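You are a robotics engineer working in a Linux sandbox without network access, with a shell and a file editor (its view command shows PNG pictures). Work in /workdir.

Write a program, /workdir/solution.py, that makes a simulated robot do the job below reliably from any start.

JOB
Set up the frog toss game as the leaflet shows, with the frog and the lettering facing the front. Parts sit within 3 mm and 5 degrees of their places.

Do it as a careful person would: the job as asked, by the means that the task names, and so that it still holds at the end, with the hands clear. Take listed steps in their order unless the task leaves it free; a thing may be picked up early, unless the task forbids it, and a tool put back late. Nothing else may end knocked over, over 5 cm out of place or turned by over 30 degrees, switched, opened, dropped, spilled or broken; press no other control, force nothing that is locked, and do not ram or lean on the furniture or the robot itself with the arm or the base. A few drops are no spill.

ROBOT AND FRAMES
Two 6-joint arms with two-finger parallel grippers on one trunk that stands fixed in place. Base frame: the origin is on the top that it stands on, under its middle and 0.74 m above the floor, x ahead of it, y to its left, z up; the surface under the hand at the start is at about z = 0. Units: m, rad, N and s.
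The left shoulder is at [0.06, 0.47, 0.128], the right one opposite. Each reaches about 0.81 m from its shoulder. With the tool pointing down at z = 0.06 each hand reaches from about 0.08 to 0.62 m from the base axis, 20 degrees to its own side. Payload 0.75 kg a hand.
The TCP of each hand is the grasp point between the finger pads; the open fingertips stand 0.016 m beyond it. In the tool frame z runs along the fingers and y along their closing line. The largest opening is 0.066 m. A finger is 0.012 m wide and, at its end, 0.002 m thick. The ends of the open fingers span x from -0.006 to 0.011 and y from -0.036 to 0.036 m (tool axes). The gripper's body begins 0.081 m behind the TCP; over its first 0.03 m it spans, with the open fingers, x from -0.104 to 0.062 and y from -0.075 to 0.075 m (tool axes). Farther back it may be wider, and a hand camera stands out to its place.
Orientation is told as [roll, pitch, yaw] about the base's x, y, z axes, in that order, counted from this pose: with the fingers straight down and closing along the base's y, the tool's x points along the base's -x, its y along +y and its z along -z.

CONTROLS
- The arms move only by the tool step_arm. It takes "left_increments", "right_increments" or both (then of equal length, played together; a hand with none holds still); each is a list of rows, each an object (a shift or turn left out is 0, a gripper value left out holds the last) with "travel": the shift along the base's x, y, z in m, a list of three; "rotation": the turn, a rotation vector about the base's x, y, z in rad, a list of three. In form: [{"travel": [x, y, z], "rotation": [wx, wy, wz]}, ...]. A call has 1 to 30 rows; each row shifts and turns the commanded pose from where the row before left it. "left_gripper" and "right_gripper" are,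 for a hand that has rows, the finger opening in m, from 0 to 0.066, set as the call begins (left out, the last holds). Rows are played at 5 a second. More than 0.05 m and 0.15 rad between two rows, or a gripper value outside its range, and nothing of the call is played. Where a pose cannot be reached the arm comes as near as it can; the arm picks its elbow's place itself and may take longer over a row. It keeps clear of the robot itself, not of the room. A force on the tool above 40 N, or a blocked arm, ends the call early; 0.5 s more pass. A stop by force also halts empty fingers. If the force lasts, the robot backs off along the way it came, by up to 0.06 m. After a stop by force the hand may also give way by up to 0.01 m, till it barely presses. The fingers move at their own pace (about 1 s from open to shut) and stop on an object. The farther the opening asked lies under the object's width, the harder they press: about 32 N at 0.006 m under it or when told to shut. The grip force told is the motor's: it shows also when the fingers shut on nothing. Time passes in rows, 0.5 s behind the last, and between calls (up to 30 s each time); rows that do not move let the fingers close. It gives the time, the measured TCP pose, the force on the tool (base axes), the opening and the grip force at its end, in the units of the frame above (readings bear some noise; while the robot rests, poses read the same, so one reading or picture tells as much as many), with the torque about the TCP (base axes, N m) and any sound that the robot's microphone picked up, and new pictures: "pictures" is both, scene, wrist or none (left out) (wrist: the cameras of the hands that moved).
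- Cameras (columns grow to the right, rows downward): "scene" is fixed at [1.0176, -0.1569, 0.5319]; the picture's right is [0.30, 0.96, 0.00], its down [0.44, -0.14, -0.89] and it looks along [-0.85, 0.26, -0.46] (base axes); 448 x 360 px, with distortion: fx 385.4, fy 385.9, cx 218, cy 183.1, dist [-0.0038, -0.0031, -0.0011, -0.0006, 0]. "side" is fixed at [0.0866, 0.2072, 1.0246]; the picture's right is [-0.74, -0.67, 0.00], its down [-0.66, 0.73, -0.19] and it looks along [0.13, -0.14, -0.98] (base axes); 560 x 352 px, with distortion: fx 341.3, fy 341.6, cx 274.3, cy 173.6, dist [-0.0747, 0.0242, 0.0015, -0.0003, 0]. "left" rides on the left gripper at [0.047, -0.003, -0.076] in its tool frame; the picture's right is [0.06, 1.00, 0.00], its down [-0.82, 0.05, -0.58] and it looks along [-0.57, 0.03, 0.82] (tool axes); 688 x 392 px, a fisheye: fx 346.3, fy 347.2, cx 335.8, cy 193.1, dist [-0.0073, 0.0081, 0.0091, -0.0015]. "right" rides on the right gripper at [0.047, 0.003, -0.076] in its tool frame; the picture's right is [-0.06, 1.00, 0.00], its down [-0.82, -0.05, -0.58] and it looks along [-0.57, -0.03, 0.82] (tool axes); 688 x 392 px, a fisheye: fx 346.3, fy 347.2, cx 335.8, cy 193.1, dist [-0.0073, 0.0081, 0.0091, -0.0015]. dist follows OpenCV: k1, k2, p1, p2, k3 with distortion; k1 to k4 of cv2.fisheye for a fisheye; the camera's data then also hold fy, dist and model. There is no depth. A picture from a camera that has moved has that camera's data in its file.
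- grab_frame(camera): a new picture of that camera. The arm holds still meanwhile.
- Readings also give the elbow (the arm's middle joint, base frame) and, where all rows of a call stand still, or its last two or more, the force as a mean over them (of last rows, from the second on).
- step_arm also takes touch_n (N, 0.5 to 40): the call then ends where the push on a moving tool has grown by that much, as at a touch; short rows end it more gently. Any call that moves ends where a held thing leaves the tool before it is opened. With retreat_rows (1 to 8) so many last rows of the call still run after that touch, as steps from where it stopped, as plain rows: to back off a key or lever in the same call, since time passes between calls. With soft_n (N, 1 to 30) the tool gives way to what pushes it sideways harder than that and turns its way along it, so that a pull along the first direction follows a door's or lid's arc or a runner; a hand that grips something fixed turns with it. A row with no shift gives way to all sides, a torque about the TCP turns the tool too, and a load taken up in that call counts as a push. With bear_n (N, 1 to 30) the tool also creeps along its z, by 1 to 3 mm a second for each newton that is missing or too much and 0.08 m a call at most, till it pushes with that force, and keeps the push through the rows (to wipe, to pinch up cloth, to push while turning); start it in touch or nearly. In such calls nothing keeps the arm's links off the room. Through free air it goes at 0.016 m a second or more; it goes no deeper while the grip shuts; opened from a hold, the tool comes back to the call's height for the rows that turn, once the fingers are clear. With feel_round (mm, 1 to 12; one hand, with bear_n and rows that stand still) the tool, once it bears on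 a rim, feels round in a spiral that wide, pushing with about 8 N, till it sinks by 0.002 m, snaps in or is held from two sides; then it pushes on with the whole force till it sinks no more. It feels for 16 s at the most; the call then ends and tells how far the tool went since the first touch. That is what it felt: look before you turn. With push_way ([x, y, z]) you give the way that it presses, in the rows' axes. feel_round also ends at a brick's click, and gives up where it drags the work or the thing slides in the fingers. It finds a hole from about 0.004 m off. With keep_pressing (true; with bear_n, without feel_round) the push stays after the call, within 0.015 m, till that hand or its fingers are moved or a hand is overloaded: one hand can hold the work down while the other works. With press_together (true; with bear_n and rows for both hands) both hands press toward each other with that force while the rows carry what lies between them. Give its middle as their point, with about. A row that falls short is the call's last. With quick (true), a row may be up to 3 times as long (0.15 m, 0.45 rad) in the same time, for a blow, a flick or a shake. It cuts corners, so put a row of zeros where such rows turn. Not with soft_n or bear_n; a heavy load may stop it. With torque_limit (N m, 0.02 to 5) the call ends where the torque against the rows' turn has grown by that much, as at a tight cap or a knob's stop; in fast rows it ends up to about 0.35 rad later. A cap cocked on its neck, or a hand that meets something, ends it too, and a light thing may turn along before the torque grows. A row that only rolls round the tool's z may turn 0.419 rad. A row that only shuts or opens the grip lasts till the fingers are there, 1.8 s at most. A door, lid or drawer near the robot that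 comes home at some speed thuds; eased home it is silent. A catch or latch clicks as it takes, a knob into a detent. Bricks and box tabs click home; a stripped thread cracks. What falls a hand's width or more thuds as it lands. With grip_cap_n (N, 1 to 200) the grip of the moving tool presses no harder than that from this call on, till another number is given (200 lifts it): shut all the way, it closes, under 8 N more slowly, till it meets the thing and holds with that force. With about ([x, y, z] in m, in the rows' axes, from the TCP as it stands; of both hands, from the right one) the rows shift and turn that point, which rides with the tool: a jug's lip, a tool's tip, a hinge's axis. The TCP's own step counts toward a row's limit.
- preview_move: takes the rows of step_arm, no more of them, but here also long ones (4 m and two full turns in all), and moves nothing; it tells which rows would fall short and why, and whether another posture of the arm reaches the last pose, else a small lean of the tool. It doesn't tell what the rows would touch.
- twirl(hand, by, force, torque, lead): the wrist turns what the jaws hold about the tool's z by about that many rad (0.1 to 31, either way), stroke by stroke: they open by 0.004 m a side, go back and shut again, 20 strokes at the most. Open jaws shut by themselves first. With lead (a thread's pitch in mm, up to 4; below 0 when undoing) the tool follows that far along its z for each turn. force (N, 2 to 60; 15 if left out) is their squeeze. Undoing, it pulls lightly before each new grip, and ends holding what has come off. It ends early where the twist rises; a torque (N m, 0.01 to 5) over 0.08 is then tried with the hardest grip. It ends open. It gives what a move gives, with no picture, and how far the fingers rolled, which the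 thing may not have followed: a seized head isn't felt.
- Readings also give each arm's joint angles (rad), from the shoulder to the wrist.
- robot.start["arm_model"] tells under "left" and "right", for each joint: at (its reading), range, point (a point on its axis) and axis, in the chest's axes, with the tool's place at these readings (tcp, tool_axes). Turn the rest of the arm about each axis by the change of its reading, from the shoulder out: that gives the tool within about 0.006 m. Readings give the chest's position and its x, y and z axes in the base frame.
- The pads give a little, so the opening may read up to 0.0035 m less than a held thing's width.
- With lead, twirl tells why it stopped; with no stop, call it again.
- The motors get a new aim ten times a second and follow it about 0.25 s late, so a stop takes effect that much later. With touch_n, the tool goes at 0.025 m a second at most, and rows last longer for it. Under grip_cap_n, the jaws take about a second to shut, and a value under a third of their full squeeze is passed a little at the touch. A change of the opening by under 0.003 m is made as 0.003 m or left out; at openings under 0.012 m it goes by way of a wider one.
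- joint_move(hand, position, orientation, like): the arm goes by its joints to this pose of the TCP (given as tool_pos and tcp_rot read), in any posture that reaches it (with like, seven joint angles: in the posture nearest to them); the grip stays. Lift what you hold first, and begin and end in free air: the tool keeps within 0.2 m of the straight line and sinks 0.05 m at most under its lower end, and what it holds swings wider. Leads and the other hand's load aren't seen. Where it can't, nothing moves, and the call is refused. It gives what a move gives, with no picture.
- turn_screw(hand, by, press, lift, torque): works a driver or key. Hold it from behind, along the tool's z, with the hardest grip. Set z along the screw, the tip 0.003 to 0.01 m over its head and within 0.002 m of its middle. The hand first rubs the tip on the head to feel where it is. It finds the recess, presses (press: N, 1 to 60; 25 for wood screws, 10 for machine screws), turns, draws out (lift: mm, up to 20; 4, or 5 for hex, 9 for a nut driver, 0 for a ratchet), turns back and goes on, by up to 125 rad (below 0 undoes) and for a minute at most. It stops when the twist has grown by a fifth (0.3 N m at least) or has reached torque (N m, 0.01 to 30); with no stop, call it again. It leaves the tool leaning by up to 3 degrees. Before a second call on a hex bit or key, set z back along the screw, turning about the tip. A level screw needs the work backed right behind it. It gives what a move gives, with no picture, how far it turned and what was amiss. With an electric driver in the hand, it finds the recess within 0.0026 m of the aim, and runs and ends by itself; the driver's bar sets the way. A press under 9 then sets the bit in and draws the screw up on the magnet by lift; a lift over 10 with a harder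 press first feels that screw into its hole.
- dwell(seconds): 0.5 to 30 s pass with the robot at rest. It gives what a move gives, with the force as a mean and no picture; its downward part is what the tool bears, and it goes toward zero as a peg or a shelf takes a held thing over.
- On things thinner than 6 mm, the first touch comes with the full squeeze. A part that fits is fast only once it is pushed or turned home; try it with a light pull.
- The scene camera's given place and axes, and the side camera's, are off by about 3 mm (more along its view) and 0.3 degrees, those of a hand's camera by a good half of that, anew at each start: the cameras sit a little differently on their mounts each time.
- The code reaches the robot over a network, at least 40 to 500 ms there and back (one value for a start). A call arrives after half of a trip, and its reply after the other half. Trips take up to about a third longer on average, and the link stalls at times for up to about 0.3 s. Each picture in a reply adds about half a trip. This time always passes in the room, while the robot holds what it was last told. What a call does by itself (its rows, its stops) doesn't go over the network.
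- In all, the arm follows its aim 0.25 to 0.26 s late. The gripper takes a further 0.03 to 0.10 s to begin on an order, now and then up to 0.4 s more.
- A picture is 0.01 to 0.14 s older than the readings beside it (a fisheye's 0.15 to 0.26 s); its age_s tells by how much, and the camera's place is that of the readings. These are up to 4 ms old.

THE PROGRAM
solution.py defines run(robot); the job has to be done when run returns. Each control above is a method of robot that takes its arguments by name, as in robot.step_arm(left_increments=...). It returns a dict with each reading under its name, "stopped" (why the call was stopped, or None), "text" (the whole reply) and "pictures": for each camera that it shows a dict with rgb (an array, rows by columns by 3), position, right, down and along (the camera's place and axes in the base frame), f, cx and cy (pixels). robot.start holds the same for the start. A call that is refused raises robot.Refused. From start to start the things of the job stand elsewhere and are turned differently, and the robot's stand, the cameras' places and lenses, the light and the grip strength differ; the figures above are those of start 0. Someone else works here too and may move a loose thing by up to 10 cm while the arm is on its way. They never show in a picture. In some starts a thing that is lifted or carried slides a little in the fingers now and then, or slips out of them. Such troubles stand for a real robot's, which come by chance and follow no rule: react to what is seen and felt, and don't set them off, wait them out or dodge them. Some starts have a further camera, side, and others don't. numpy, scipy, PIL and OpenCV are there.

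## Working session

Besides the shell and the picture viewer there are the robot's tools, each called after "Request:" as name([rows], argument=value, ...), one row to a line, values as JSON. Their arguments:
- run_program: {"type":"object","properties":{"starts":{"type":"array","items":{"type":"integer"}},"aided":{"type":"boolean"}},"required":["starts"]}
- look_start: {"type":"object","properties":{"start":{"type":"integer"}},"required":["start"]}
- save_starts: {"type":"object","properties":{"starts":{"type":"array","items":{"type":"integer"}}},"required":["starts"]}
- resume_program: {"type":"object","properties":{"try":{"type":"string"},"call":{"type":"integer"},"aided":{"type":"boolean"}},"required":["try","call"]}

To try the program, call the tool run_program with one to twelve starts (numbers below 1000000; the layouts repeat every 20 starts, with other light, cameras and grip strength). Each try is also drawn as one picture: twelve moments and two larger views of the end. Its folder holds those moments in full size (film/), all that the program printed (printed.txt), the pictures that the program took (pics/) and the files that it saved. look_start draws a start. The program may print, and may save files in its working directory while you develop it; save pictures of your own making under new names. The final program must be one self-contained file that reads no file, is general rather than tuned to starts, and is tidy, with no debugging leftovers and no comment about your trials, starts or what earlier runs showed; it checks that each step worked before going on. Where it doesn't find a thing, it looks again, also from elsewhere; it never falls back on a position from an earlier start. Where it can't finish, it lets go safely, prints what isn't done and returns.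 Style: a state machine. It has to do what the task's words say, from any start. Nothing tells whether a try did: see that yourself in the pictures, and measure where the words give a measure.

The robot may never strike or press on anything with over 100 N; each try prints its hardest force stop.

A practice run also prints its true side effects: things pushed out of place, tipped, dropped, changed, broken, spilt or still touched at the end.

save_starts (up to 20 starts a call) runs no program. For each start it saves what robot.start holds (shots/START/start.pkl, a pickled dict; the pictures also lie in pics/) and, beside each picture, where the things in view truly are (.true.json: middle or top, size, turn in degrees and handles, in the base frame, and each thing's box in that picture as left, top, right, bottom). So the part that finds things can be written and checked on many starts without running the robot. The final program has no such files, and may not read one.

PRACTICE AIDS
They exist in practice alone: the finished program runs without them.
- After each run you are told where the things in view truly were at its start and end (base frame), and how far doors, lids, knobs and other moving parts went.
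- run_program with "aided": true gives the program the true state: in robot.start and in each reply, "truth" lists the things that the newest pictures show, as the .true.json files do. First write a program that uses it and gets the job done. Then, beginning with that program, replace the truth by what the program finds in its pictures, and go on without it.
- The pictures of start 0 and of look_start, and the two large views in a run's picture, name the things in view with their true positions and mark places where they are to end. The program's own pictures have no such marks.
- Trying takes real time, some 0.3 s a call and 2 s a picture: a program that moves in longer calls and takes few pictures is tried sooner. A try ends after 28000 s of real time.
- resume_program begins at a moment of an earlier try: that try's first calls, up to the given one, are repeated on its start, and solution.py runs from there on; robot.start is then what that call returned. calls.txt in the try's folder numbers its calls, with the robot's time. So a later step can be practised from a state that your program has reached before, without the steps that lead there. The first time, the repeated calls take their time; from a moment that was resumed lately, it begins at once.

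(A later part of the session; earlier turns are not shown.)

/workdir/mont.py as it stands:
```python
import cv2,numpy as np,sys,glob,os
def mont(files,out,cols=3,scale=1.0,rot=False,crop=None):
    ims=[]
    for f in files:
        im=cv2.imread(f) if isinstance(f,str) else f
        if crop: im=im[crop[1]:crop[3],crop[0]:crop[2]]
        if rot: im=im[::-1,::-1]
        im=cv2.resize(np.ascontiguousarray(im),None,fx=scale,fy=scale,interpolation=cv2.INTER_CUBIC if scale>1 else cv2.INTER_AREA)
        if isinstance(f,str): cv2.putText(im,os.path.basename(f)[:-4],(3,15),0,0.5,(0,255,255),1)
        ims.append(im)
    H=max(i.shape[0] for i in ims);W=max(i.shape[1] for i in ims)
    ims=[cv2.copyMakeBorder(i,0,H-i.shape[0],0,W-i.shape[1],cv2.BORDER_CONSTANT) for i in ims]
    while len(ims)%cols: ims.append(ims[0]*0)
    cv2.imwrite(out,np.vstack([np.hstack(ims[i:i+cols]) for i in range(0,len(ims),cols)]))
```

View /workdir/v/a.png

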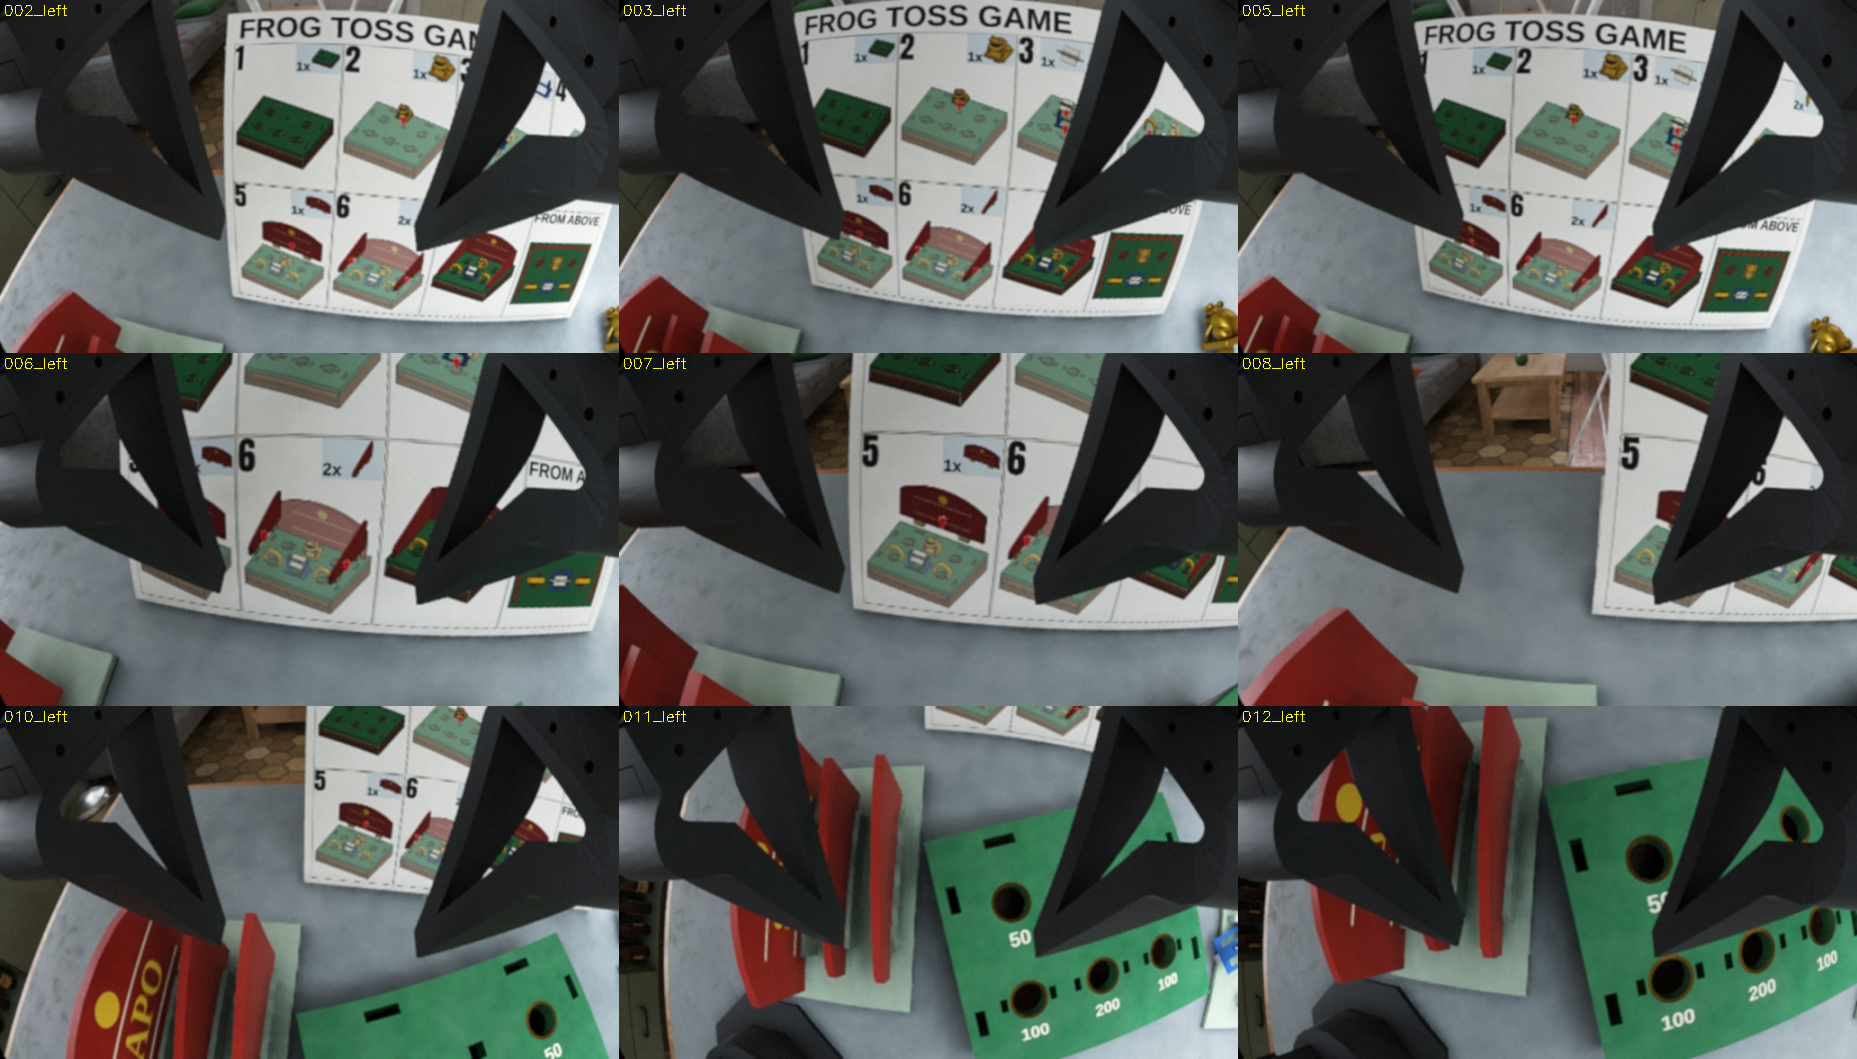

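View /workdir/v/b.png

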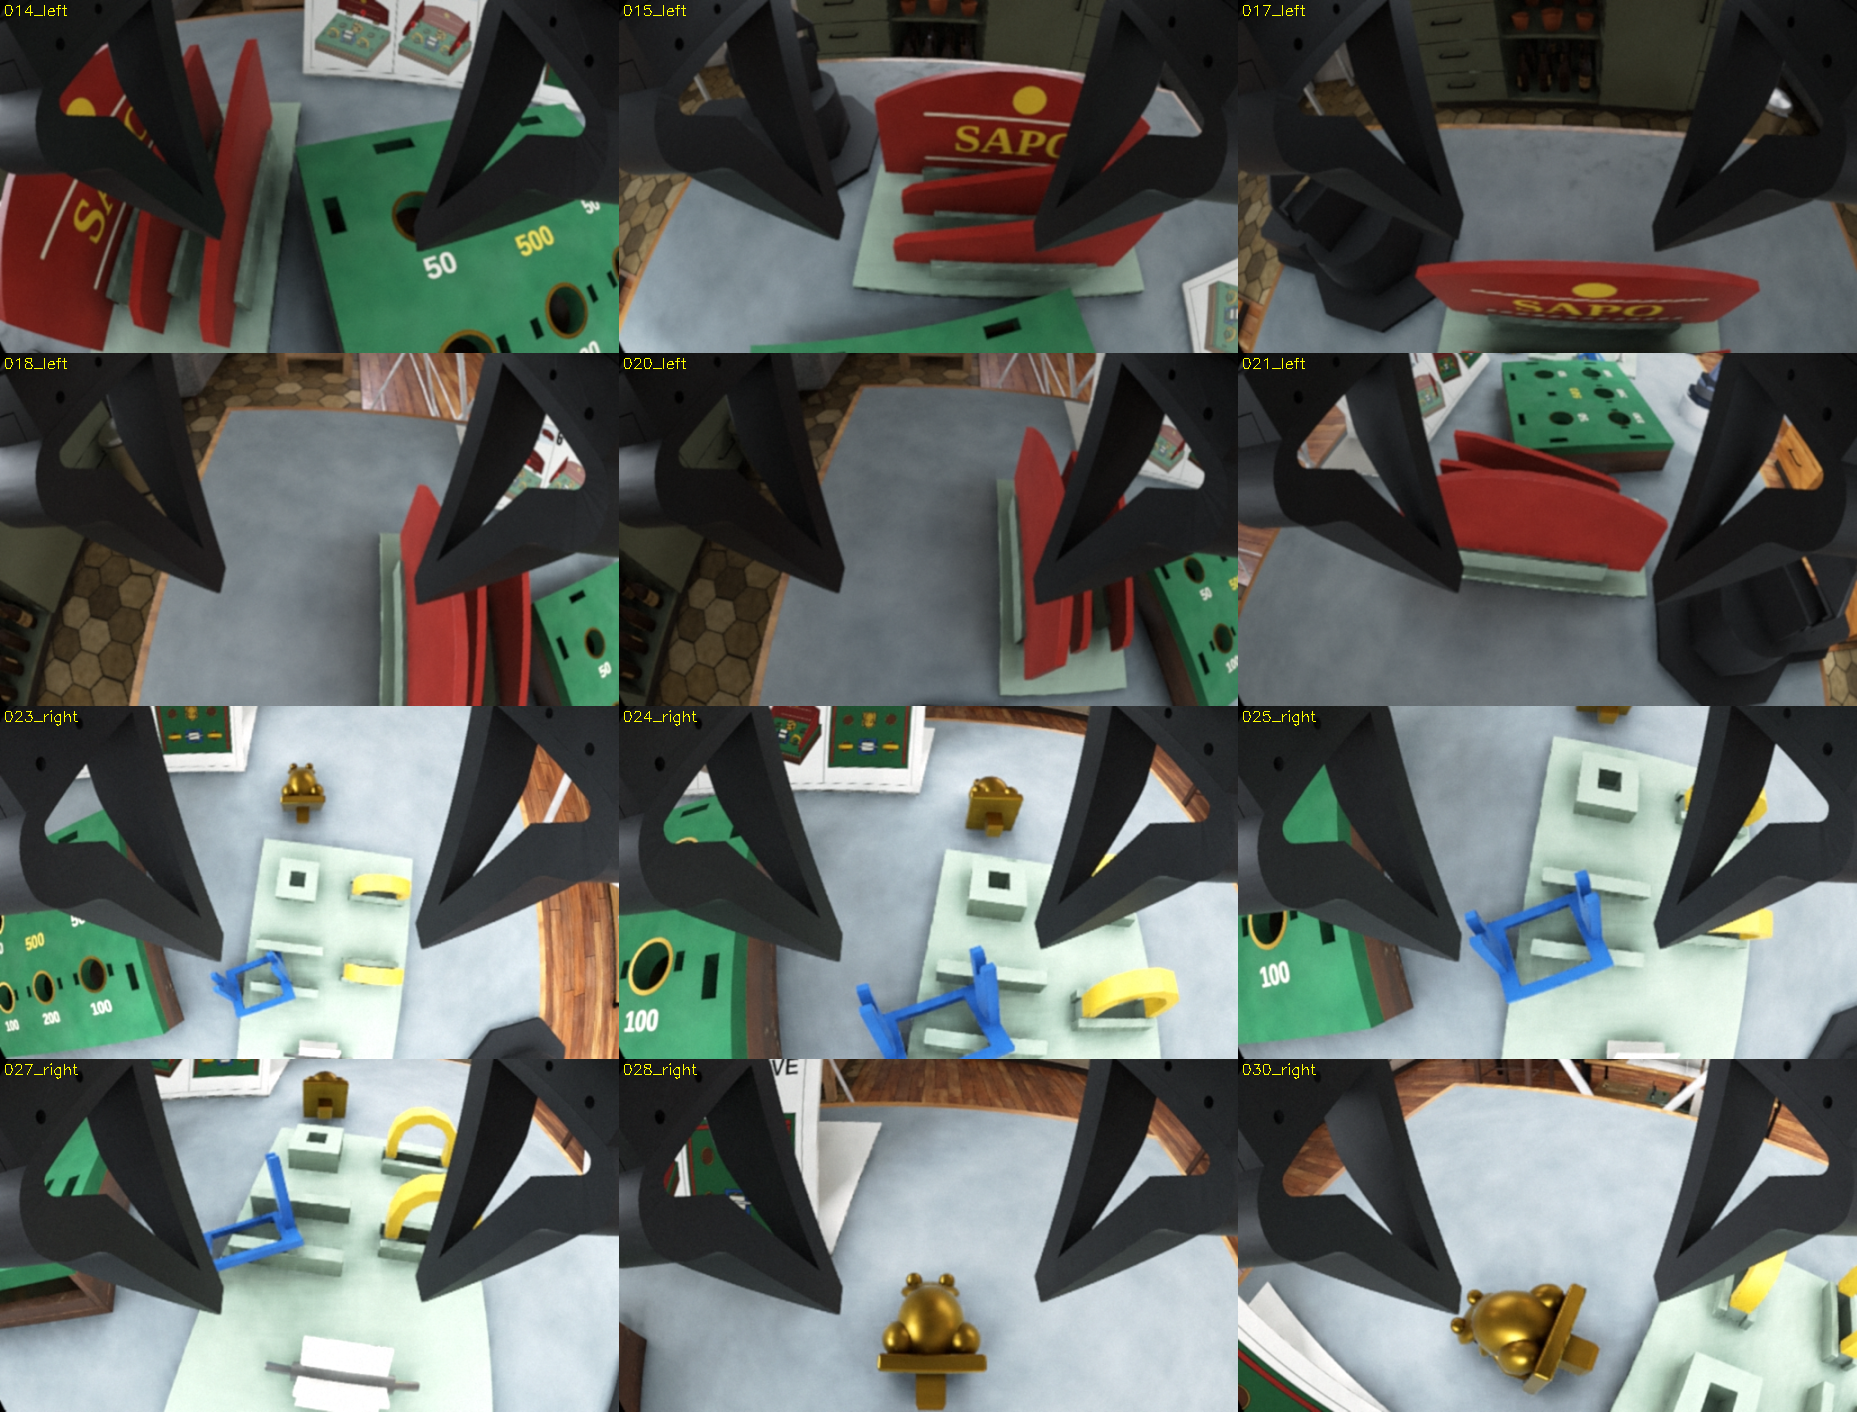

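```bash
cd /workdir; python3 -c "
import pickle,numpy as np
from scipy.spatial.transform import Rotation as Rot
np.set_printoptions(precision=4,suppress=True)
for s in (0,7):
  d=pickle.load(open(f'shots/{s}/start.pkl','rb'))
  print(d['chest position'],d['chest axes'],d['left_tool_pos'],d['right_tool_pos'])
  for h in ('left','right'):
    m=d['arm_model'][h]
    R=np.eye(3);t=np.zeros(3)
    for i in range(7):
        a=np.array(m['axis'][i]);p=np.array(m['point'][i])
        if i==2: continue
        print(h,i,R@p+t,R@a,m['range'][i])
        Ri=Rot.from_rotvec(-a/np.linalg.norm(a)*m['at'][i]).as_matrix()
        t=R@(p-Ri@p)+t;R=R@Ri
    print(R@m['tcp']+t,(R@np.array(m['tool_axes']).T).T.ravel())
for s in range(20):
  d=pickle.load(open(f'shots/{s}/start.pkl','rb'))
  print(s,d['chest position'],d['arm_model']['left']['point'][1],d['left_tool_pos'],d['right_tool_pos'],list(d['pictures']),d['pictures']['left']['dist'],d['pictures']['right']['cx'])
"
```

```text
[0.0001, 0.0, 0.1282] [[1.0, 0.0, 0.0], [0.0, 1.0, 0.0], [0.0, 0.0, 1.0]] [0.3397, 0.0953, 0.2377] [0.3246, -0.1373, 0.2379]
left 0 [ 0.06   0.47  -0.048] [ 0.  0. -1.] [-3.05433, 3.05433]
left 1 [0.06 0.47 0.  ] [0. 1. 0.] [-1.81514, 1.22173]
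left 3 [0.1195 0.47   0.3   ] [ 0.  1. -0.] [0.03491, 3.10669]
left 4 [0.1195 0.4699 0.5001] [ 0.0001 -0.     -0.9999] [-3.05433, 3.05433]
left 5 [0.1195 0.47   0.6001] [ 0.      1.0001 -0.    ] [-1.8326, 2.19911]
left 6 [0.1195 0.47   0.7048] [ 0. -0. -1.] [-3.05433, 3.05433]
[0.1194 0.4699 0.7998] [ 1.     -0.0009  0.0008  0.0009  1.      0.     -0.0008  0.      1.    ]
right 0 [ 0.06  -0.47  -0.048] [0. 0. 1.] [-3.05433, 3.05433]
right 1 [ 0.06 -0.47 -0.  ] [-0.  1.  0.] [-1.81514, 1.22173]
right 3 [ 0.1196 -0.47    0.3001] [-0.  1. -0.] [0.03491, 3.10669]
right 4 [ 0.1196 -0.47    0.5   ] [-0. -0.  1.] [-3.05433, 3.05433]
right 5 [ 0.1196 -0.47    0.6   ] [0.     1.     0.0001] [-1.8326, 2.19911]
right 6 [ 0.1195 -0.47    0.7047] [ 0. -0.  1.] [-3.05433, 3.05433]
[ 0.1195 -0.47    0.7998] [ 1.      0.0007  0.0008 -0.0007  1.      0.     -0.0008 -0.      1.    ]
[0.0001, -0.0001, 0.128] [[1.0, 0.0004, 0.0], [-0.0004, 1.0, 0.0], [0.0, 0.0, 1.0]] [0.3148, 0.161, 0.2384] [0.328, -0.1287, 0.266]
left 0 [ 0.06   0.47  -0.048] [ 0.  0. -1.] [-3.05433, 3.05433]
left 1 [0.06 0.47 0.  ] [-0.  1.  0.] [-1.81514, 1.22173]
left 3 [0.1196 0.47   0.3   ] [-0.  1.  0.] [0.03491, 3.10669]
left 4 [0.1196 0.4699 0.4999] [ 0.  0. -1.] [-3.05433, 3.05433]
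left 5 [0.1196 0.47   0.6   ] [0. 1. 0.] [-1.8326, 2.19911]
left 6 [0.1196 0.47   0.7047] [-0.  0. -1.] [-3.05433, 3.05433]
[0.1195 0.47   0.7997] [ 1.     -0.0009  0.0008  0.0009  1.     -0.     -0.0008 -0.      1.    ]
right 0 [ 0.06  -0.47  -0.048] [0. 0. 1.] [-3.05433, 3.05433]
right 1 [ 0.06 -0.47 -0.  ] [0.0001 1.     0.    ] [-1.81514, 1.22173]
right 3 [ 0.1196 -0.47    0.3   ] [ 0.0001  1.     -0.    ] [0.03491, 3.10669]
right 4 [ 0.1196 -0.47    0.5   ] [0. 0. 1.] [-3.05433, 3.05433]
right 5 [ 0.1195 -0.47    0.6001] [ 0.0002  1.     -0.    ] [-1.8326, 2.19911]
right 6 [ 0.1195 -0.47    0.7049] [-0.      0.0001  1.    ] [-3.05433, 3.05433]
[ 0.1195 -0.47    0.7999] [ 1.      0.0007  0.0009 -0.0007  1.     -0.0001 -0.0008  0.0001  1.    ]
0 [0.0001, 0.0, 0.1282] [0.06, 0.47, 0.0] [0.3397, 0.0953, 0.2377] [0.3246, -0.1373, 0.2379] ['scene', 'right', 'left', 'side'] [-0.0073  0.0081  0.0091 -0.0015] 335.8
1 [-0.0001, -0.0001, 0.1279] [0.06, 0.47, 0.0] [0.3455, 0.07, 0.2367] [0.2901, -0.203, 0.2749] ['scene', 'right', 'left', 'side'] [-0.0073  0.0081  0.0091 -0.0015] 335.8
2 [-0.0001, 0.0, 0.1279] [0.06, 0.47, 0.0] [0.3502, 0.0423, 0.2382] [0.3444, -0.2368, 0.239] ['scene', 'right', 'left', 'side'] [-0.0073  0.0081  0.0091 -0.0015] 335.8
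3 [0.0001, 0.0002, 0.1279] [0.06, 0.47, 0.0] [0.3388, 0.0981, 0.2361] [0.3564, -0.2175, 0.2373] ['scene', 'right', 'left', 'side'] [-0.0073  0.0081  0.0091 -0.0015] 335.8
4 [-0.0, -0.0, 0.128] [0.06, 0.47, 0.0] [0.343, 0.0822, 0.2371] [0.3532, -0.2228, 0.2391] ['scene', 'right', 'left', 'side'] [-0.0073  0.0081  0.0091 -0.0015] 335.8
5 [0.0001, 0.0, 0.128] [0.06, 0.47, 0.0] [0.3143, 0.1619, 0.2654] [0.3198, -0.1475, 0.2372] ['scene', 'right', 'left', 'side'] [-0.0073  0.0081  0.0091 -0.0015] 335.8
6 [-0.0001, -0.0, 0.128] [0.06, 0.47, 0.0] [0.3424, 0.0879, 0.2608] [0.3039, -0.1785, 0.2383] ['scene', 'right', 'left', 'side'] [-0.0073  0.0081  0.0091 -0.0015] 335.8
7 [0.0001, -0.0001, 0.128] [0.06, 0.47, 0.0] [0.3148, 0.161, 0.2384] [0.328, -0.1287, 0.266] ['scene', 'right', 'left', 'side'] [-0.0073  0.0081  0.0091 -0.0015] 335.8
8 [-0.0, -0.0, 0.128] [0.06, 0.47, 0.0] [0.327, 0.1331, 0.2369] [0.3192, -0.1481, 0.2377] ['scene', 'right', 'left', 'side'] [-0.0073  0.0081  0.0091 -0.0015] 335.8
9 [0.0, -0.0001, 0.128] [0.06, 0.47, 0.0] [0.2873, 0.0181, 0.2361] [0.3366, -0.2484, 0.2385] ['scene', 'right', 'left', 'side'] [-0.0073  0.0081  0.0091 -0.0015] 335.8
10 [0.0, -0.0, 0.128] [0.06, 0.47, 0.0] [0.3343, 0.1132, 0.2376] [0.3121, -0.1654, 0.2769] ['scene', 'right', 'left', 'side'] [-0.0073  0.0081  0.0091 -0.0015] 335.8
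11 [-0.0, -0.0001, 0.1278] [0.06, 0.47, 0.0] [0.3457, 0.0715, 0.2366] [0.2932, -0.1975, 0.2598] ['scene', 'right', 'left', 'side'] [-0.0073  0.0081  0.0091 -0.0015] 335.8
12 [-0.0, -0.0001, 0.1281] [0.06, 0.47, 0.0] [0.3501, 0.0451, 0.2363] [0.312, -0.2783, 0.2671] ['scene', 'right', 'left', 'side'] [-0.0073  0.0081  0.0091 -0.0015] 335.8
13 [-0.0, 0.0001, 0.1278] [0.06, 0.47, 0.0] [0.3496, 0.0486, 0.2366] [0.3396, -0.2437, 0.2395] ['scene', 'right', 'left', 'side'] [-0.0073  0.0081  0.0091 -0.0015] 335.8
14 [0.0001, 0.0, 0.128] [0.06, 0.47, 0.0] [0.3265, 0.1343, 0.2382] [0.3008, -0.1853, 0.2892] ['scene', 'right', 'left', 'side'] [-0.0073  0.0081  0.0091 -0.0015] 335.8
15 [-0.0002, -0.0, 0.128] [0.06, 0.47, 0.0] [0.3306, 0.124, 0.238] [0.3085, -0.1712, 0.2388] ['scene', 'right', 'left', 'side'] [-0.0073  0.0081  0.0091 -0.0015] 335.8
16 [0.0001, -0.0002, 0.128] [0.06, 0.47, 0.0] [0.3151, 0.1602, 0.2372] [0.3274, -0.1315, 0.237] ['scene', 'right', 'left', 'side'] [-0.0073  0.0081  0.0091 -0.0015] 335.8
17 [-0.0, -0.0001, 0.1281] [0.06, 0.47, 0.0] [0.3402, 0.0932, 0.2375] [0.3058, -0.1759, 0.2386] ['scene', 'right', 'left', 'side'] [-0.0073  0.0081  0.0091 -0.0015] 335.8
18 [-0.0001, 0.0001, 0.1279] [0.06, 0.47, 0.0] [0.3325, 0.1192, 0.237] [0.319, -0.1491, 0.2372] ['scene', 'right', 'left', 'side'] [-0.0073  0.0081  0.0091 -0.0015] 335.8
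19 [-0.0, -0.0001, 0.128] [0.06, 0.47, 0.0] [0.2865, 0.0329, 0.2358] [0.3089, -0.1717, 0.2377] ['scene', 'right', 'left', 'side'] [-0.0073  0.0081  0.0091 -0.0015] 335.8
```

View /workdir/runs/002_start0/film.png

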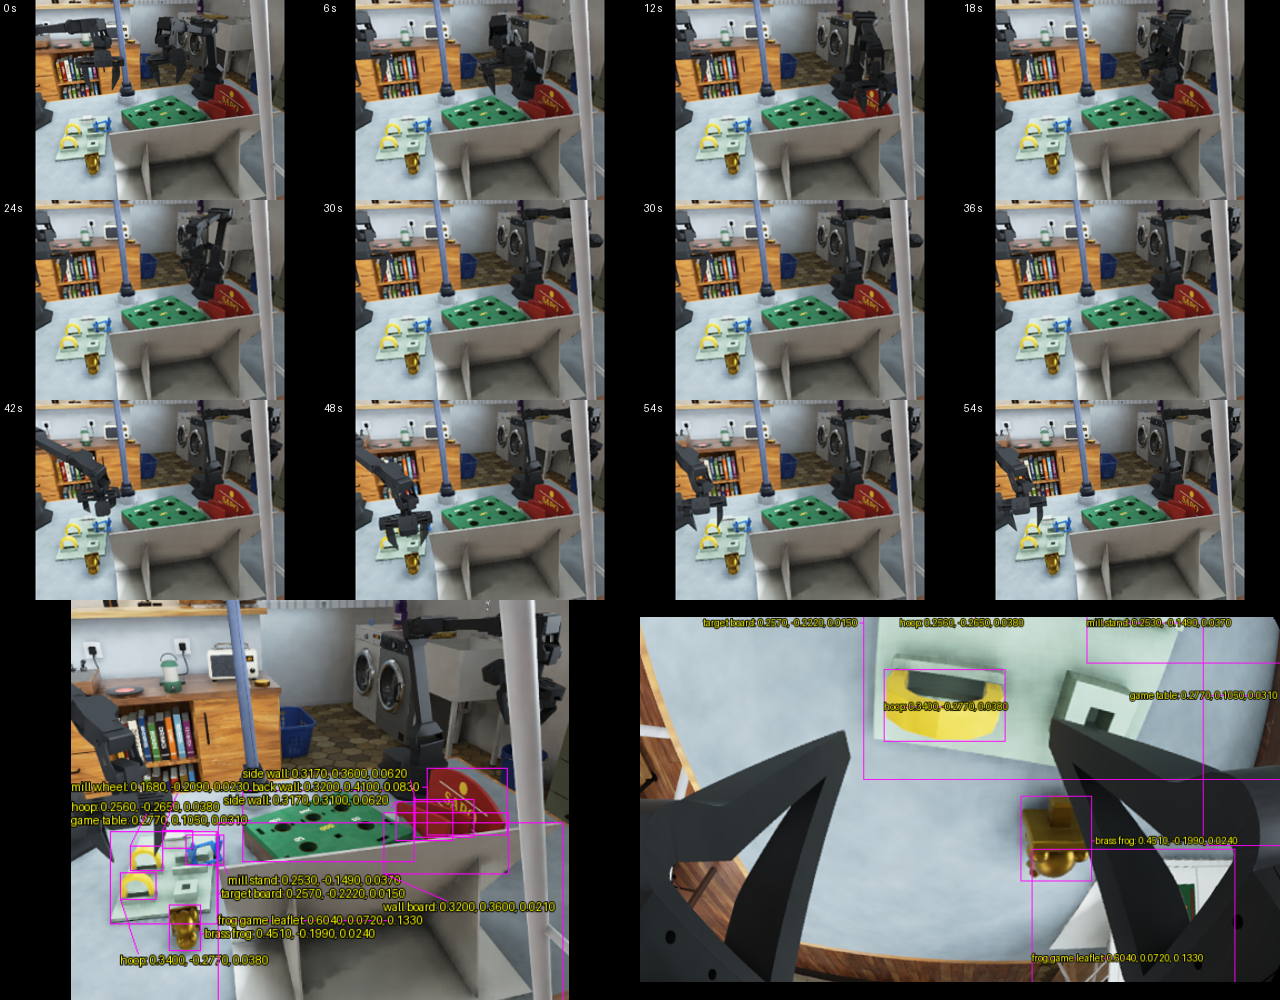

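```bash
cd /workdir; mkdir -p src; cat > src/kin.py <<'EOF'
import numpy as np
import cv2
from scipy.spatial.transform import Rotation


# ---------------------------------------------------------------- poses (4 x 4)

def unit(v):
    v = np.asarray(v, float)
    return v / np.maximum(np.linalg.norm(v, axis=-1, keepdims=True), 1e-12)


def rot(w):
    """Rotation matrix of a rotation vector."""
    return cv2.Rodrigues(np.array(w, float).reshape(3, 1))[0]


def rotvec(R):
    return Rotation.from_matrix(R[:3, :3]).as_rotvec()


def angle(A, B):
    """Angle between the orientations of two poses."""
    return float(np.arccos(np.clip((np.sum(A[:3, :3] * B[:3, :3]) - 1) / 2, -1, 1)))


def pose(p=(0, 0, 0), R=None):
    T = np.eye(4)
    T[:3, 3] = p
    if R is not None:
        T[:3, :3] = R[:3, :3]
    return T


def Rx(a):
    c, s = np.cos(a), np.sin(a)
    return np.array([[1, 0, 0], [0, c, -s], [0, s, c]])


def Ry(a):
    c, s = np.cos(a), np.sin(a)
    return np.array([[c, 0, s], [0, 1, 0], [-s, 0, c]])


def Rz(a):
    c, s = np.cos(a), np.sin(a)
    return np.array([[c, -s, 0], [s, c, 0], [0, 0, 1]])


def inv(T):
    return pose(-T[:3, :3].T @ T[:3, 3], T[:3, :3].T)


def apply(T, P):
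    return np.asarray(P, float) @ T[:3, :3].T + T[:3, 3]


def moved(T, shift=(0, 0, 0), turn=(0, 0, 0)):
    """T shifted, and turned about its own origin, both in the outer axes."""
    return pose(T[:3, 3] + shift, rot(turn) @ T[:3, :3])


def wrap(a):
    return (a + np.pi) % (2 * np.pi) - np.pi


def yaw_of(T):
    return float(np.arctan2(T[1, 0], T[0, 0]))


def flat(x, y, yaw, z=0.0):
    return pose((x, y, z), Rz(yaw))


UP = np.array([0.0, 0.0, 1.0])
TOOL_DOWN = np.diag([-1.0, 1.0, -1.0])


# ---------------------------------------------------------------- arm kinematics

UPPER = np.array([0.05955, 0.0, 0.3])
FOREARM = 0.3
HAND = 0.1998
JOINT_LOW = np.array([-3.05, -1.81, 0.035, -3.05, -1.83, -3.05])
JOINT_HIGH = np.array([3.05, 1.22, 3.10, 3.05, 2.19, 3.05])


def forward(shoulder, q):
    """Tool pose, and a point on and the direction of each joint's axis."""
    R0 = Rz(q[0])
    R1 = R0 @ Ry(q[1])
    R2 = R1 @ Ry(q[2])
    R3 = R2 @ Rz(q[3])
    R4 = R3 @ Ry(q[4])
    R5 = R4 @ Rz(q[5])
    elbow = shoulder + R1 @ UPPER
    wrist = elbow + R2[:, 2] * FOREARM
    points = np.array([shoulder, shoulder, elbow, wrist, wrist, wrist])
    axes = np.array([UP, R0[:, 1], R0[:, 1], R2[:, 2], R3[:, 1], R4[:, 2]])
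    return pose(wrist + R5[:, 2] * HAND, R5), points, axes


def jacobian(shoulder, q):
    T, points, axes = forward(shoulder, q)
    return np.hstack([np.cross(axes, T[:3, 3] - points), axes]).T


def inverse(shoulder, T):
    """Joint angles for a tool pose (elbow up, wrist bent down), or None if out of reach."""
    w = T[:3, 3] - HAND * T[:3, 2] - shoulder
    upper, lean = np.linalg.norm(UPPER), np.arctan2(UPPER[0], UPPER[2])
    c = (w @ w - upper ** 2 - FOREARM ** 2) / (2 * upper * FOREARM)
    if abs(c) > 1:
        return None
    bend = np.arccos(c)
    q0 = np.arctan2(w[1], w[0])
    q1 = (np.arctan2(np.hypot(w[0], w[1]), w[2]) - lean
          - np.arctan2(FOREARM * np.sin(bend), upper + FOREARM * c))
    q2 = bend + lean
    M = (Rz(q0) @ Ry(q1 + q2)).T @ T[:3, :3]
    return np.array([q0, q1, q2, np.arctan2(M[1, 2], M[0, 2]),
                     np.arccos(np.clip(M[2, 2], -1, 1)), np.arctan2(M[2, 1], -M[2, 0])])
EOF
cat > src/x_base.py <<'EOF'
import pickle,time
SH={'left':np.array([0.06,0.47,0.128]),'right':np.array([0.06,-0.47,0.128])}
SG={'left':np.array([-1,1,1,-1,1,-1.]),'right':np.ones(6)}
def Rm(rpy): return Rotation.from_euler('xyz',rpy).as_matrix()@TOOL_DOWN
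def rdT(d,h): return pose(d[h+'_tool_pos'],Rm(d[h+'_tcp_rot']))
def rdq(d,h): return np.delete(np.array(d[h+'_joint angles']),2)*SG[h]
LOG=[]
class XArm:
    def __init__(s,robot,h):
        s.r=robot;s.h=h;s.upd(robot.start);s.C=s.T.copy()
    def upd(s,d):
        s.d=d;s.T=rdT(d,s.h);s.q=rdq(d,s.h)
    def ok(s,T):
        q=inverse(SH[s.h],T)
        return q is not None and q[2]>0.45 and np.all(q>JOINT_LOW+.1) and np.all(q<JOINT_HIGH-.1) and q[4]>0.3
    def go(s,T,rest=2,tag='',v=0.03,**k):
        if not s.ok(T):
            print('unreachable',T[:3,3]);return None
        q0=inverse(SH[s.h],s.C);q1=inverse(SH[s.h],T)
        n=int(max(1,np.ceil(np.linalg.norm(T[:3,3]-s.C[:3,3])/v),np.ceil(np.abs(q1-q0)[3:].sum()/0.13)))
        while True:
            Ts=[s.C]
            for i in range(1,n+1):
                X=forward(SH[s.h],q0+(q1-q0)*i/n)[0] if angle(T,s.C)>0.5 else pose(R=rot(rotvec(T[:3,:3]@s.C[:3,:3].T)*i/n)@s.C[:3,:3])
                X[:3,3]=s.C[:3,3]+(T[:3,3]-s.C[:3,3])*i/n; Ts.append(X)
            if max(angle(a,b) for a,b in zip(Ts,Ts[1:]))<0.145: break
            n+=1
        rows=[{'travel':(b[:3,3]-a[:3,3]).tolist(),'rotation':rotvec(b[:3,:3]@a[:3,:3].T).tolist()} for a,b in zip(Ts,Ts[1:])]+[{}]*rest
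        while len(rows)>30:
            s.r.step_arm(**{s.h+'_increments':rows[:25]});rows=rows[25:]
        d=s.r.step_arm(**{s.h+'_increments':rows},**k)
        s.C=T.copy();s.upd(d);d['cmd']=T.copy();d['hand']=s.h;d['tag']=tag;LOG.append(d)
        if d['stopped'] or 'reach' in d['text']: print('STOP',d['stopped'],[l for l in d['text'].split('\n') if 'reach' in l]); s.C=s.T.copy()
        return d
def save(): pickle.dump(LOG,open('log.pkl','wb'))
def truth(d,name):
    t=[x for x in d['truth'] if x['name']==name]
    return t
CAM=pose((0.047,0,-0.076),np.array([[0,1,0],[-0.82,0,-0.573],[-0.573,0,0.82]]).T)
def aim(target,dist,yaw,pitch,roll=0):
    R=Rz(yaw)@Ry(pitch)@Rx(roll)@TOOL_DOWN
    look=R@unit([-0.35,0,0.94])
    return pose(np.array(target)-look*dist-R@CAM[:3,3],R)
EOF
cat > x1.py <<'EOF'
def run(robot):
    A={h:XArm(robot,h) for h in ('left','right')}
    tb=truth(robot.start,'game table')[0]; c=np.array(tb['centre']);c[2]=0.062
    rng=np.random.default_rng(0)
    home={'left':pose((0.2,0.42,0.28),TOOL_DOWN),'right':pose((0.2,-0.42,0.28),TOOL_DOWN)}
    for h,o in (('right','left'),('left','right')):
        a=A[h];A[o].go(home[o]); n=0
        sg=1 if h=='right' else -1
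        while n<22:
            T=aim(c+np.r_[rng.uniform(-.07,.07,2),0],rng.uniform(0.17,0.34),sg*rng.uniform(-1.3,2.6),rng.uniform(-0.5,0.6),rng.uniform(-0.4,0.4))
            if not a.ok(T) or T[2,3]<0.13 or T[0,3]>0.42 or T[0,3]<0.17 or (T[1,3]>0.16 and T[2,3]<0.2): continue
            if not all(a.ok(pose(a.C[:3,3]*(1-t)+T[:3,3]*t,forward(SH[h],inverse(SH[h],a.C)*(1-t)+inverse(SH[h],T)*t)[0])) for t in np.linspace(0,1,12)): continue
            a.go(T,pictures='wrist',tag='cal');n+=1
        T=pose((0.28,-sg*0.03,0.14),TOOL_DOWN)
        a.go(T)
        for ax in range(3):
            for st in [0.002]*5+[-0.002]*8+[0.002]*3:
                T=moved(T,np.eye(3)[ax]*st);a.go(T,rest=0,tag='step%d'%ax)
    save()
EOF
cat src/kin.py src/x_base.py x1.py > solution.py
```

```text
(no output)
```

Request:
run_program(starts=[0,1,3], aided=true)

```text
start 0: the program ran to its end; ended at 278 s after 147 calls; force stops 0; side effects: none; picture: runs/003_start0/film.png
truly, at the start (base frame, m): game table middle [0.277, 0.105, 0.031], turned -74.0 degrees; back wall middle [0.32, 0.41, 0.083], turned 0.0 degrees; side wall middle [0.317, 0.36, 0.062], turned 0.0 degrees; side wall middle [0.317, 0.31, 0.062], turned 0.0 degrees; brass frog middle [0.451, -0.199, 0.024], turned 91.0 degrees; hoop middle [0.34, -0.277, 0.038], turned -98.0 degrees; hoop middle [0.256, -0.265, 0.038], turned -98.0 degrees; mill stand middle [0.253, -0.149, 0.037], turned 110.0 degrees; mill wheel middle [0.168, -0.209, 0.023], turned -145.0 degrees; target board middle [0.257, -0.222, 0.015], turned -98.0 degrees; frog game leaflet middle [0.604, 0.072, 0.133], turned -95.0 degrees; wall board middle [0.32, 0.36, 0.021], turned -90.0 degrees
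truly, at the end (base frame, m): game table middle [0.277, 0.105, 0.031], turned -74.0 degrees; back wall middle [0.32, 0.41, 0.083], turned 0.0 degrees; side wall middle [0.317, 0.36, 0.062], turned 0.0 degrees; side wall middle [0.317, 0.31, 0.062], turned 0.0 degrees; brass frog middle [0.451, -0.199, 0.024], turned 91.0 degrees; hoop middle [0.34, -0.277, 0.038], turned -98.0 degrees; hoop middle [0.256, -0.265, 0.038], turned -98.0 degrees; mill stand middle [0.253, -0.149, 0.037], turned 110.0 degrees; mill wheel middle [0.168, -0.209, 0.023], turned -145.0 degrees; target board middle [0.257, -0.222, 0.015], turned -98.0 degrees; frog game leaflet middle [0.604, 0.072, 0.133], turned -95.0 degrees; wall board middle [0.32, 0.36, 0.021], turned -90.0 degrees

start 1: the program ran to its end; ended at 349 s after 150 calls; force stops 0; side effects: none; picture: runs/003_start1/film.png
truly, at the start (base frame, m): game table middle [0.329, 0.01, 0.031], turned -84.0 degrees; back wall middle [0.382, 0.314, 0.083], turned -3.0 degrees; side wall middle [0.376, 0.264, 0.062], turned -3.0 degrees; side wall middle [0.373, 0.215, 0.062], turned -3.0 degrees; brass frog middle [0.51, -0.185, 0.021], turned -149.0 degrees; hoop middle [0.44, -0.336, 0.038], turned -89.0 degrees; hoop middle [0.355, -0.337, 0.038], turned -89.0 degrees; mill stand middle [0.27, -0.197, 0.034], turned -88.0 degrees; mill wheel middle [0.259, -0.297, 0.023], turned 124.0 degrees; target board middle [0.349, -0.295, 0.015], turned -89.0 degrees; wall board middle [0.379, 0.264, 0.021], turned -93.0 degrees; frog game leaflet middle [0.65, 0.009, 0.133], turned -92.0 degrees
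truly, at the end (base frame, m): game table middle [0.329, 0.01, 0.031], turned -84.0 degrees; back wall middle [0.382, 0.314, 0.083], turned -3.0 degrees; side wall middle [0.376, 0.264, 0.062], turned -3.0 degrees; side wall middle [0.373, 0.215, 0.062], turned -3.0 degrees; brass frog middle [0.51, -0.185, 0.021], turned -149.0 degrees; hoop middle [0.44, -0.336, 0.038], turned -89.0 degrees; hoop middle [0.355, -0.337, 0.038], turned -89.0 degrees; mill stand middle [0.27, -0.197, 0.034], turned -88.0 degrees; mill wheel middle [0.259, -0.297, 0.023], turned 124.0 degrees; wall board middle [0.379, 0.264, 0.021], turned -93.0 degrees; target board middle [0.349, -0.295, 0.015], turned -89.0 degrees; frog game leaflet middle [0.65, 0.009, 0.133], turned -92.0 degrees

start 3: the program ran to its end; ended at 299 s after 148 calls; force stops 0; side effects: none; picture: runs/003_start3/film.png
truly, at the start (base frame, m): game table middle [0.33, 0.042, 0.031], turned -91.0 degrees; back wall middle [0.372, 0.364, 0.083], turned -6.0 degrees; side wall middle [0.364, 0.314, 0.062], turned -6.0 degrees; side wall middle [0.359, 0.264, 0.062], turned -6.0 degrees; brass frog middle [0.421, -0.144, 0.036], turned 175.0 degrees; hoop middle [0.411, -0.282, 0.038], turned -95.0 degrees; hoop middle [0.326, -0.274, 0.038], turned -95.0 degrees; mill stand middle [0.328, -0.189, 0.041], turned -95.0 degrees; mill wheel middle [0.235, -0.224, 0.023], turned 157.0 degrees; target board middle [0.325, -0.231, 0.015], turned -95.0 degrees; wall board middle [0.367, 0.314, 0.021], turned -96.0 degrees; frog game leaflet middle [0.659, 0.072, 0.133], turned -87.0 degrees
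truly, at the end (base frame, m): game table middle [0.33, 0.042, 0.031], turned -91.0 degrees; back wall middle [0.372, 0.364, 0.083], turned -6.0 degrees; side wall middle [0.364, 0.314, 0.062], turned -6.0 degrees; side wall middle [0.359, 0.264, 0.062], turned -6.0 degrees; brass frog middle [0.421, -0.144, 0.036], turned 175.0 degrees; hoop middle [0.411, -0.282, 0.038], turned -95.0 degrees; hoop middle [0.326, -0.274, 0.038], turned -95.0 degrees; mill stand middle [0.328, -0.189, 0.041], turned -95.0 degrees; mill wheel middle [0.235, -0.224, 0.023], turned 157.0 degrees; target board middle [0.325, -0.231, 0.015], turned -95.0 degrees; wall board middle [0.367, 0.314, 0.021], turned -96.0 degrees; frog game leaflet middle [0.659, 0.072, 0.133], turned -87.0 degrees
```

```bash
cd /workdir; cat src/kin.py src/x_base.py > xb.py; python3 -c "
from xb import *
from mont import *
np.set_printoptions(precision=2,suppress=True,linewidth=200)
L=pickle.load(open('runs/003_start0/log.pkl','rb'))
for d in L[:60]:
    h=d['hand'];T=rdT(d,h);q=rdq(d,h);qc=inverse(SH[h],d['cmd']);qi=inverse(SH[h],T)
    if d['tag']!='cal' or d['time']<40: print(d['tag'].ljust(6),d['time'],(T[:3,3]-d['cmd'][:3,3])*1e3,np.round((qi-qc)*1e3).astype(int),np.round((qi-q)*1e3).astype(int),d[h+'_wrist_force'])
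ims=[d['pictures'][d['hand']]['rgb'][:,:,::-1] for d in L if d['tag']=='cal']
mont(ims[::4],'v/a.png',cols=4,scale=0.6,rot=True)
"
```

```text
       3.4 [ 0.4 -0.3  8.3] [ 17   0 -29 -14  15  18] [ 0 -1 -1  0 -1  0] [2.6, -4.3, 5.4]
cal    8.2 [ 1.56 -3.99  0.97] [  5   1 -12 -36  34  28] [ 0 -1 -1 -1  1  1] [-0.4, -3.7, 2.3]
cal    11.4 [ 2.8  -3.46 -2.26] [  2   5  -7 -27  18  22] [ 0  2 -3 -2  1  2] [-3.4, -12.0, -3.4]
cal    17.5 [ 3.09 -0.33 -5.71] [-18  21 -18  34  22 -28] [ 0  0  1  0 -1 -1] [4.3, 11.2, 2.6]
cal    20.4 [-3.56 -3.45 -1.91] [ -2 -11  24  14  -4 -13] [ 0 -1  2 -1 -4  1] [-5.5, -12.6, -3.6]
cal    22.1 [ 1.85 -4.49 -1.77] [-12  -5  15  16   4  -7] [ 0 -1  0  0 -2  0] [-4.9, -14.0, -3.7]
cal    24.8 [ 1.51 -2.67 -2.19] [ -8 -10  23  13  -7  -9] [ 0 -2  3 -2 -3  1] [-3.6, -18.3, -7.1]
cal    27.8 [-1.82  0.9   0.49] [ -5   4  -6  23  11 -16] [ 1 -1 -1 -1 -1  3] [2.6, 7.1, 2.0]
cal    30.3 [ 0.55 -6.11 -3.04] [-15 -11  25  34  -3 -25] [ 0  0  1  0 -1  0] [-3.5, -10.9, -2.4]
cal    33.0 [-3.21 -1.04 -2.98] [ -3   3   2  22  10 -16] [-1  0  1 -1 -1  0] [-7.8, -18.3, -5.5]
cal    36.3 [ -3.73  -0.42 -11.32] [  1  15   7  17   3 -24] [ 0  1 -1 -2  0  2] [5.6, 12.4, 0.8]
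       81.2 [-2.4  1.  -5.8] [ 7  9  4 -5 -4 -8] [-1  0 -2  0  2  1] [5.1, 11.8, 1.7]
step0  82.1 [-4.1  0.7 -5.8] [10  5 11 -5 -6 -3] [ 0  0 -1  0  2  2] [2.1, 5.6, 0.3]
step0  83.0 [-3.8 -0.6 -5.8] [ 9  2 17 -5 -8  0] [ 0  0 -1  0  1  2] [0.4, 1.9, -1.5]
step0  83.8 [-5.  -1.2 -5.2] [10 -3 22 -5 -9  2] [-1 -1  0  0 -1  0] [-4.8, -7.0, -3.7]
step0  84.6 [-4.9 -1.1 -3.1] [10 -6 21 -6 -7  2] [ 0 -1  0 -1 -1  1] [-5.3, -8.2, -4.3]
step0  85.4 [-5.2 -2.2 -3. ] [ 10 -11  28  -6 -10   1] [ 1 -2  1 -1 -1  1] [-4.7, -8.8, -2.8]
step0  86.3 [-2.9 -1.4 -2. ] [ 6 -5 16 -5 -5 -3] [ 1  0 -1  0 -1  1] [-1.6, -4.4, -0.9]
step0  87.1 [-0.8 -1.3 -2. ] [ 3 -2  9 -6 -3 -6] [ 1  0 -2 -1  1  1] [2.6, 2.9, 2.1]
step0  87.9 [ 0.9 -1.6 -3.3] [-1  1  9 -5 -5 -8] [ 1 -1  0  0  1  1] [5.0, 8.5, 2.3]
step0  88.7 [ 1.4 -1.7 -4.6] [-2  4  9 -6 -6 -6] [ 1 -2  1 -1 -2  1] [5.5, 9.5, 1.9]
step0  89.6 [ 1.8 -1.5 -5.2] [-3  7  6 -5 -4 -7] [-1 -2  2  0 -2  0] [6.2, 10.0, 1.4]
step0  90.4 [ 2.  -2.2 -8.1] [-3 11 10 -5 -5 -8] [0 0 1 0 1 0] [7.2, 13.6, 1.3]
step0  91.2 [ 2.6 -2.  -8.2] [-4 14  5 -6 -2 -8] [ 0  2 -2 -1  2  1] [7.6, 14.0, 1.5]
step0  92.0 [ 1.7 -1.8 -8.5] [-2 13  7 -6 -3 -7] [ 1  0 -1 -1  1  2] [7.8, 13.2, 0.9]
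step0  92.9 [-0.3 -1.8 -8.4] [ 1 10 12 -6 -5 -3] [ 1  1 -2 -1  1  2] [3.4, 5.9, -1.7]
step0  93.7 [-2.6 -2.3 -8.2] [ 5  5 19 -6 -6  0] [ 1 -1  0 -1  0  0] [-0.9, -2.1, -4.3]
step0  94.5 [-4.3 -1.7 -7. ] [ 9  1 21 -7 -7  5] [ 1 -1  1 -2 -1  2] [-2.4, -4.4, -3.4]
step1  95.3 [-3.6 -2.4 -4.5] [ 7 -5 23 -5 -7  2] [1 0 0 0 1 1] [-3.9, -8.2, -4.1]
step1  96.2 [-2.6 -2.8 -0.5] [  4 -11  20  -5  -5   0] [ 0  1 -3  0  1  1] [-5.5, -11.0, -2.8]
step1  97.0 [-2.3 -3.9 -0.3] [  3 -15  25  -5  -7  -2] [0 0 0 0 1 1] [-5.9, -12.3, -2.5]
step1  97.8 [-1.  -3.4  0. ] [  1 -11  18  -5  -3  -4] [ 0  2 -4  0  5  1] [-5.4, -11.5, -3.6]
step1  98.7 [-0.5 -4.3 -0.2] [ -1 -13  23  -5  -6  -5] [ 0  0 -1  0  1  1] [-6.2, -11.6, -3.6]
step1  99.5 [-0.5 -2.2 -0.2] [ 1 -6 10 -5  0 -4] [ 0  0 -2  0  1  1] [-2.1, -4.3, 0.1]
step1  100.3 [-0.5 -0.2 -0.7] [ 3  2 -1 -5  3 -2] [ 0  0 -1  0  2  1] [3.9, 7.4, 2.3]
step1  101.1 [-1.2  0.1 -5.5] [ 4  9  4 -5 -2  0] [ 0  0 -1  0 -1  1] [5.8, 12.2, 2.1]
step1  102.0 [-2.   0.4 -7.6] [ 6 13  3 -6 -1  2] [ 0 -1 -1 -1 -1  1] [6.4, 14.2, 1.8]
step1  102.8 [-2.6  1.1 -8.1] [ 8 15  2 -6 -1  4] [ 0  1 -2 -1  1  3] [5.9, 14.1, 1.4]
step1  103.6 [-3.4  1.4 -8.6] [10 15  4 -6 -3  3] [ 0 -1  0 -1  0  2] [6.3, 13.7, 1.4]
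step1  104.4 [-3.2  1.4 -8.4] [10 15  3 -6 -2  1] [-1 -1 -1 -1 -1  0] [5.6, 14.3, 1.8]
step1  105.2 [-3.2  1.  -7.5] [ 9 13  5 -5 -2  1] [-1 -1  1  0  0 -1] [6.0, 14.6, 1.2]
step1  106.1 [-3.4 -1.7 -7.2] [ 7  4 18 -6 -6 -1] [ 1 -1  0 -1 -2  1] [-2.5, -3.0, -5.2]
step1  106.9 [-3.1 -2.7 -5.4] [ 6 -3 23 -6 -8 -3] [ 1 -1  0 -1  1  2] [-3.8, -6.9, -4.1]
step1  107.7 [-2.3 -3.5 -2.5] [  3 -10  24  -6  -8  -5] [ 1  1 -1 -1  0  1] [-4.1, -9.3, -2.6]
step2  108.5 [-2.1 -3.  -2. ] [  4 -10  23  -7  -9  -5] [ 1 -2  1 -2 -2  2] [-5.8, -9.0, -3.8]
step2  109.4 [-1.8 -2.6 -1.6] [ 4 -8 19 -7 -6 -5] [ 1 -1  1 -2  0  1] [-5.4, -11.1, -3.8]
step2  110.2 [-2.1 -3.1 -3.4] [ 3 -8 25 -6 -9 -5] [ 1 -1  0 -1 -1  1] [-4.7, -9.2, -3.8]
step2  111.0 [-1.9 -2.7 -2.7] [ 4 -7 21 -8 -8 -4] [ 1 -1  1 -3  0  2] [-4.6, -11.7, -3.7]
```

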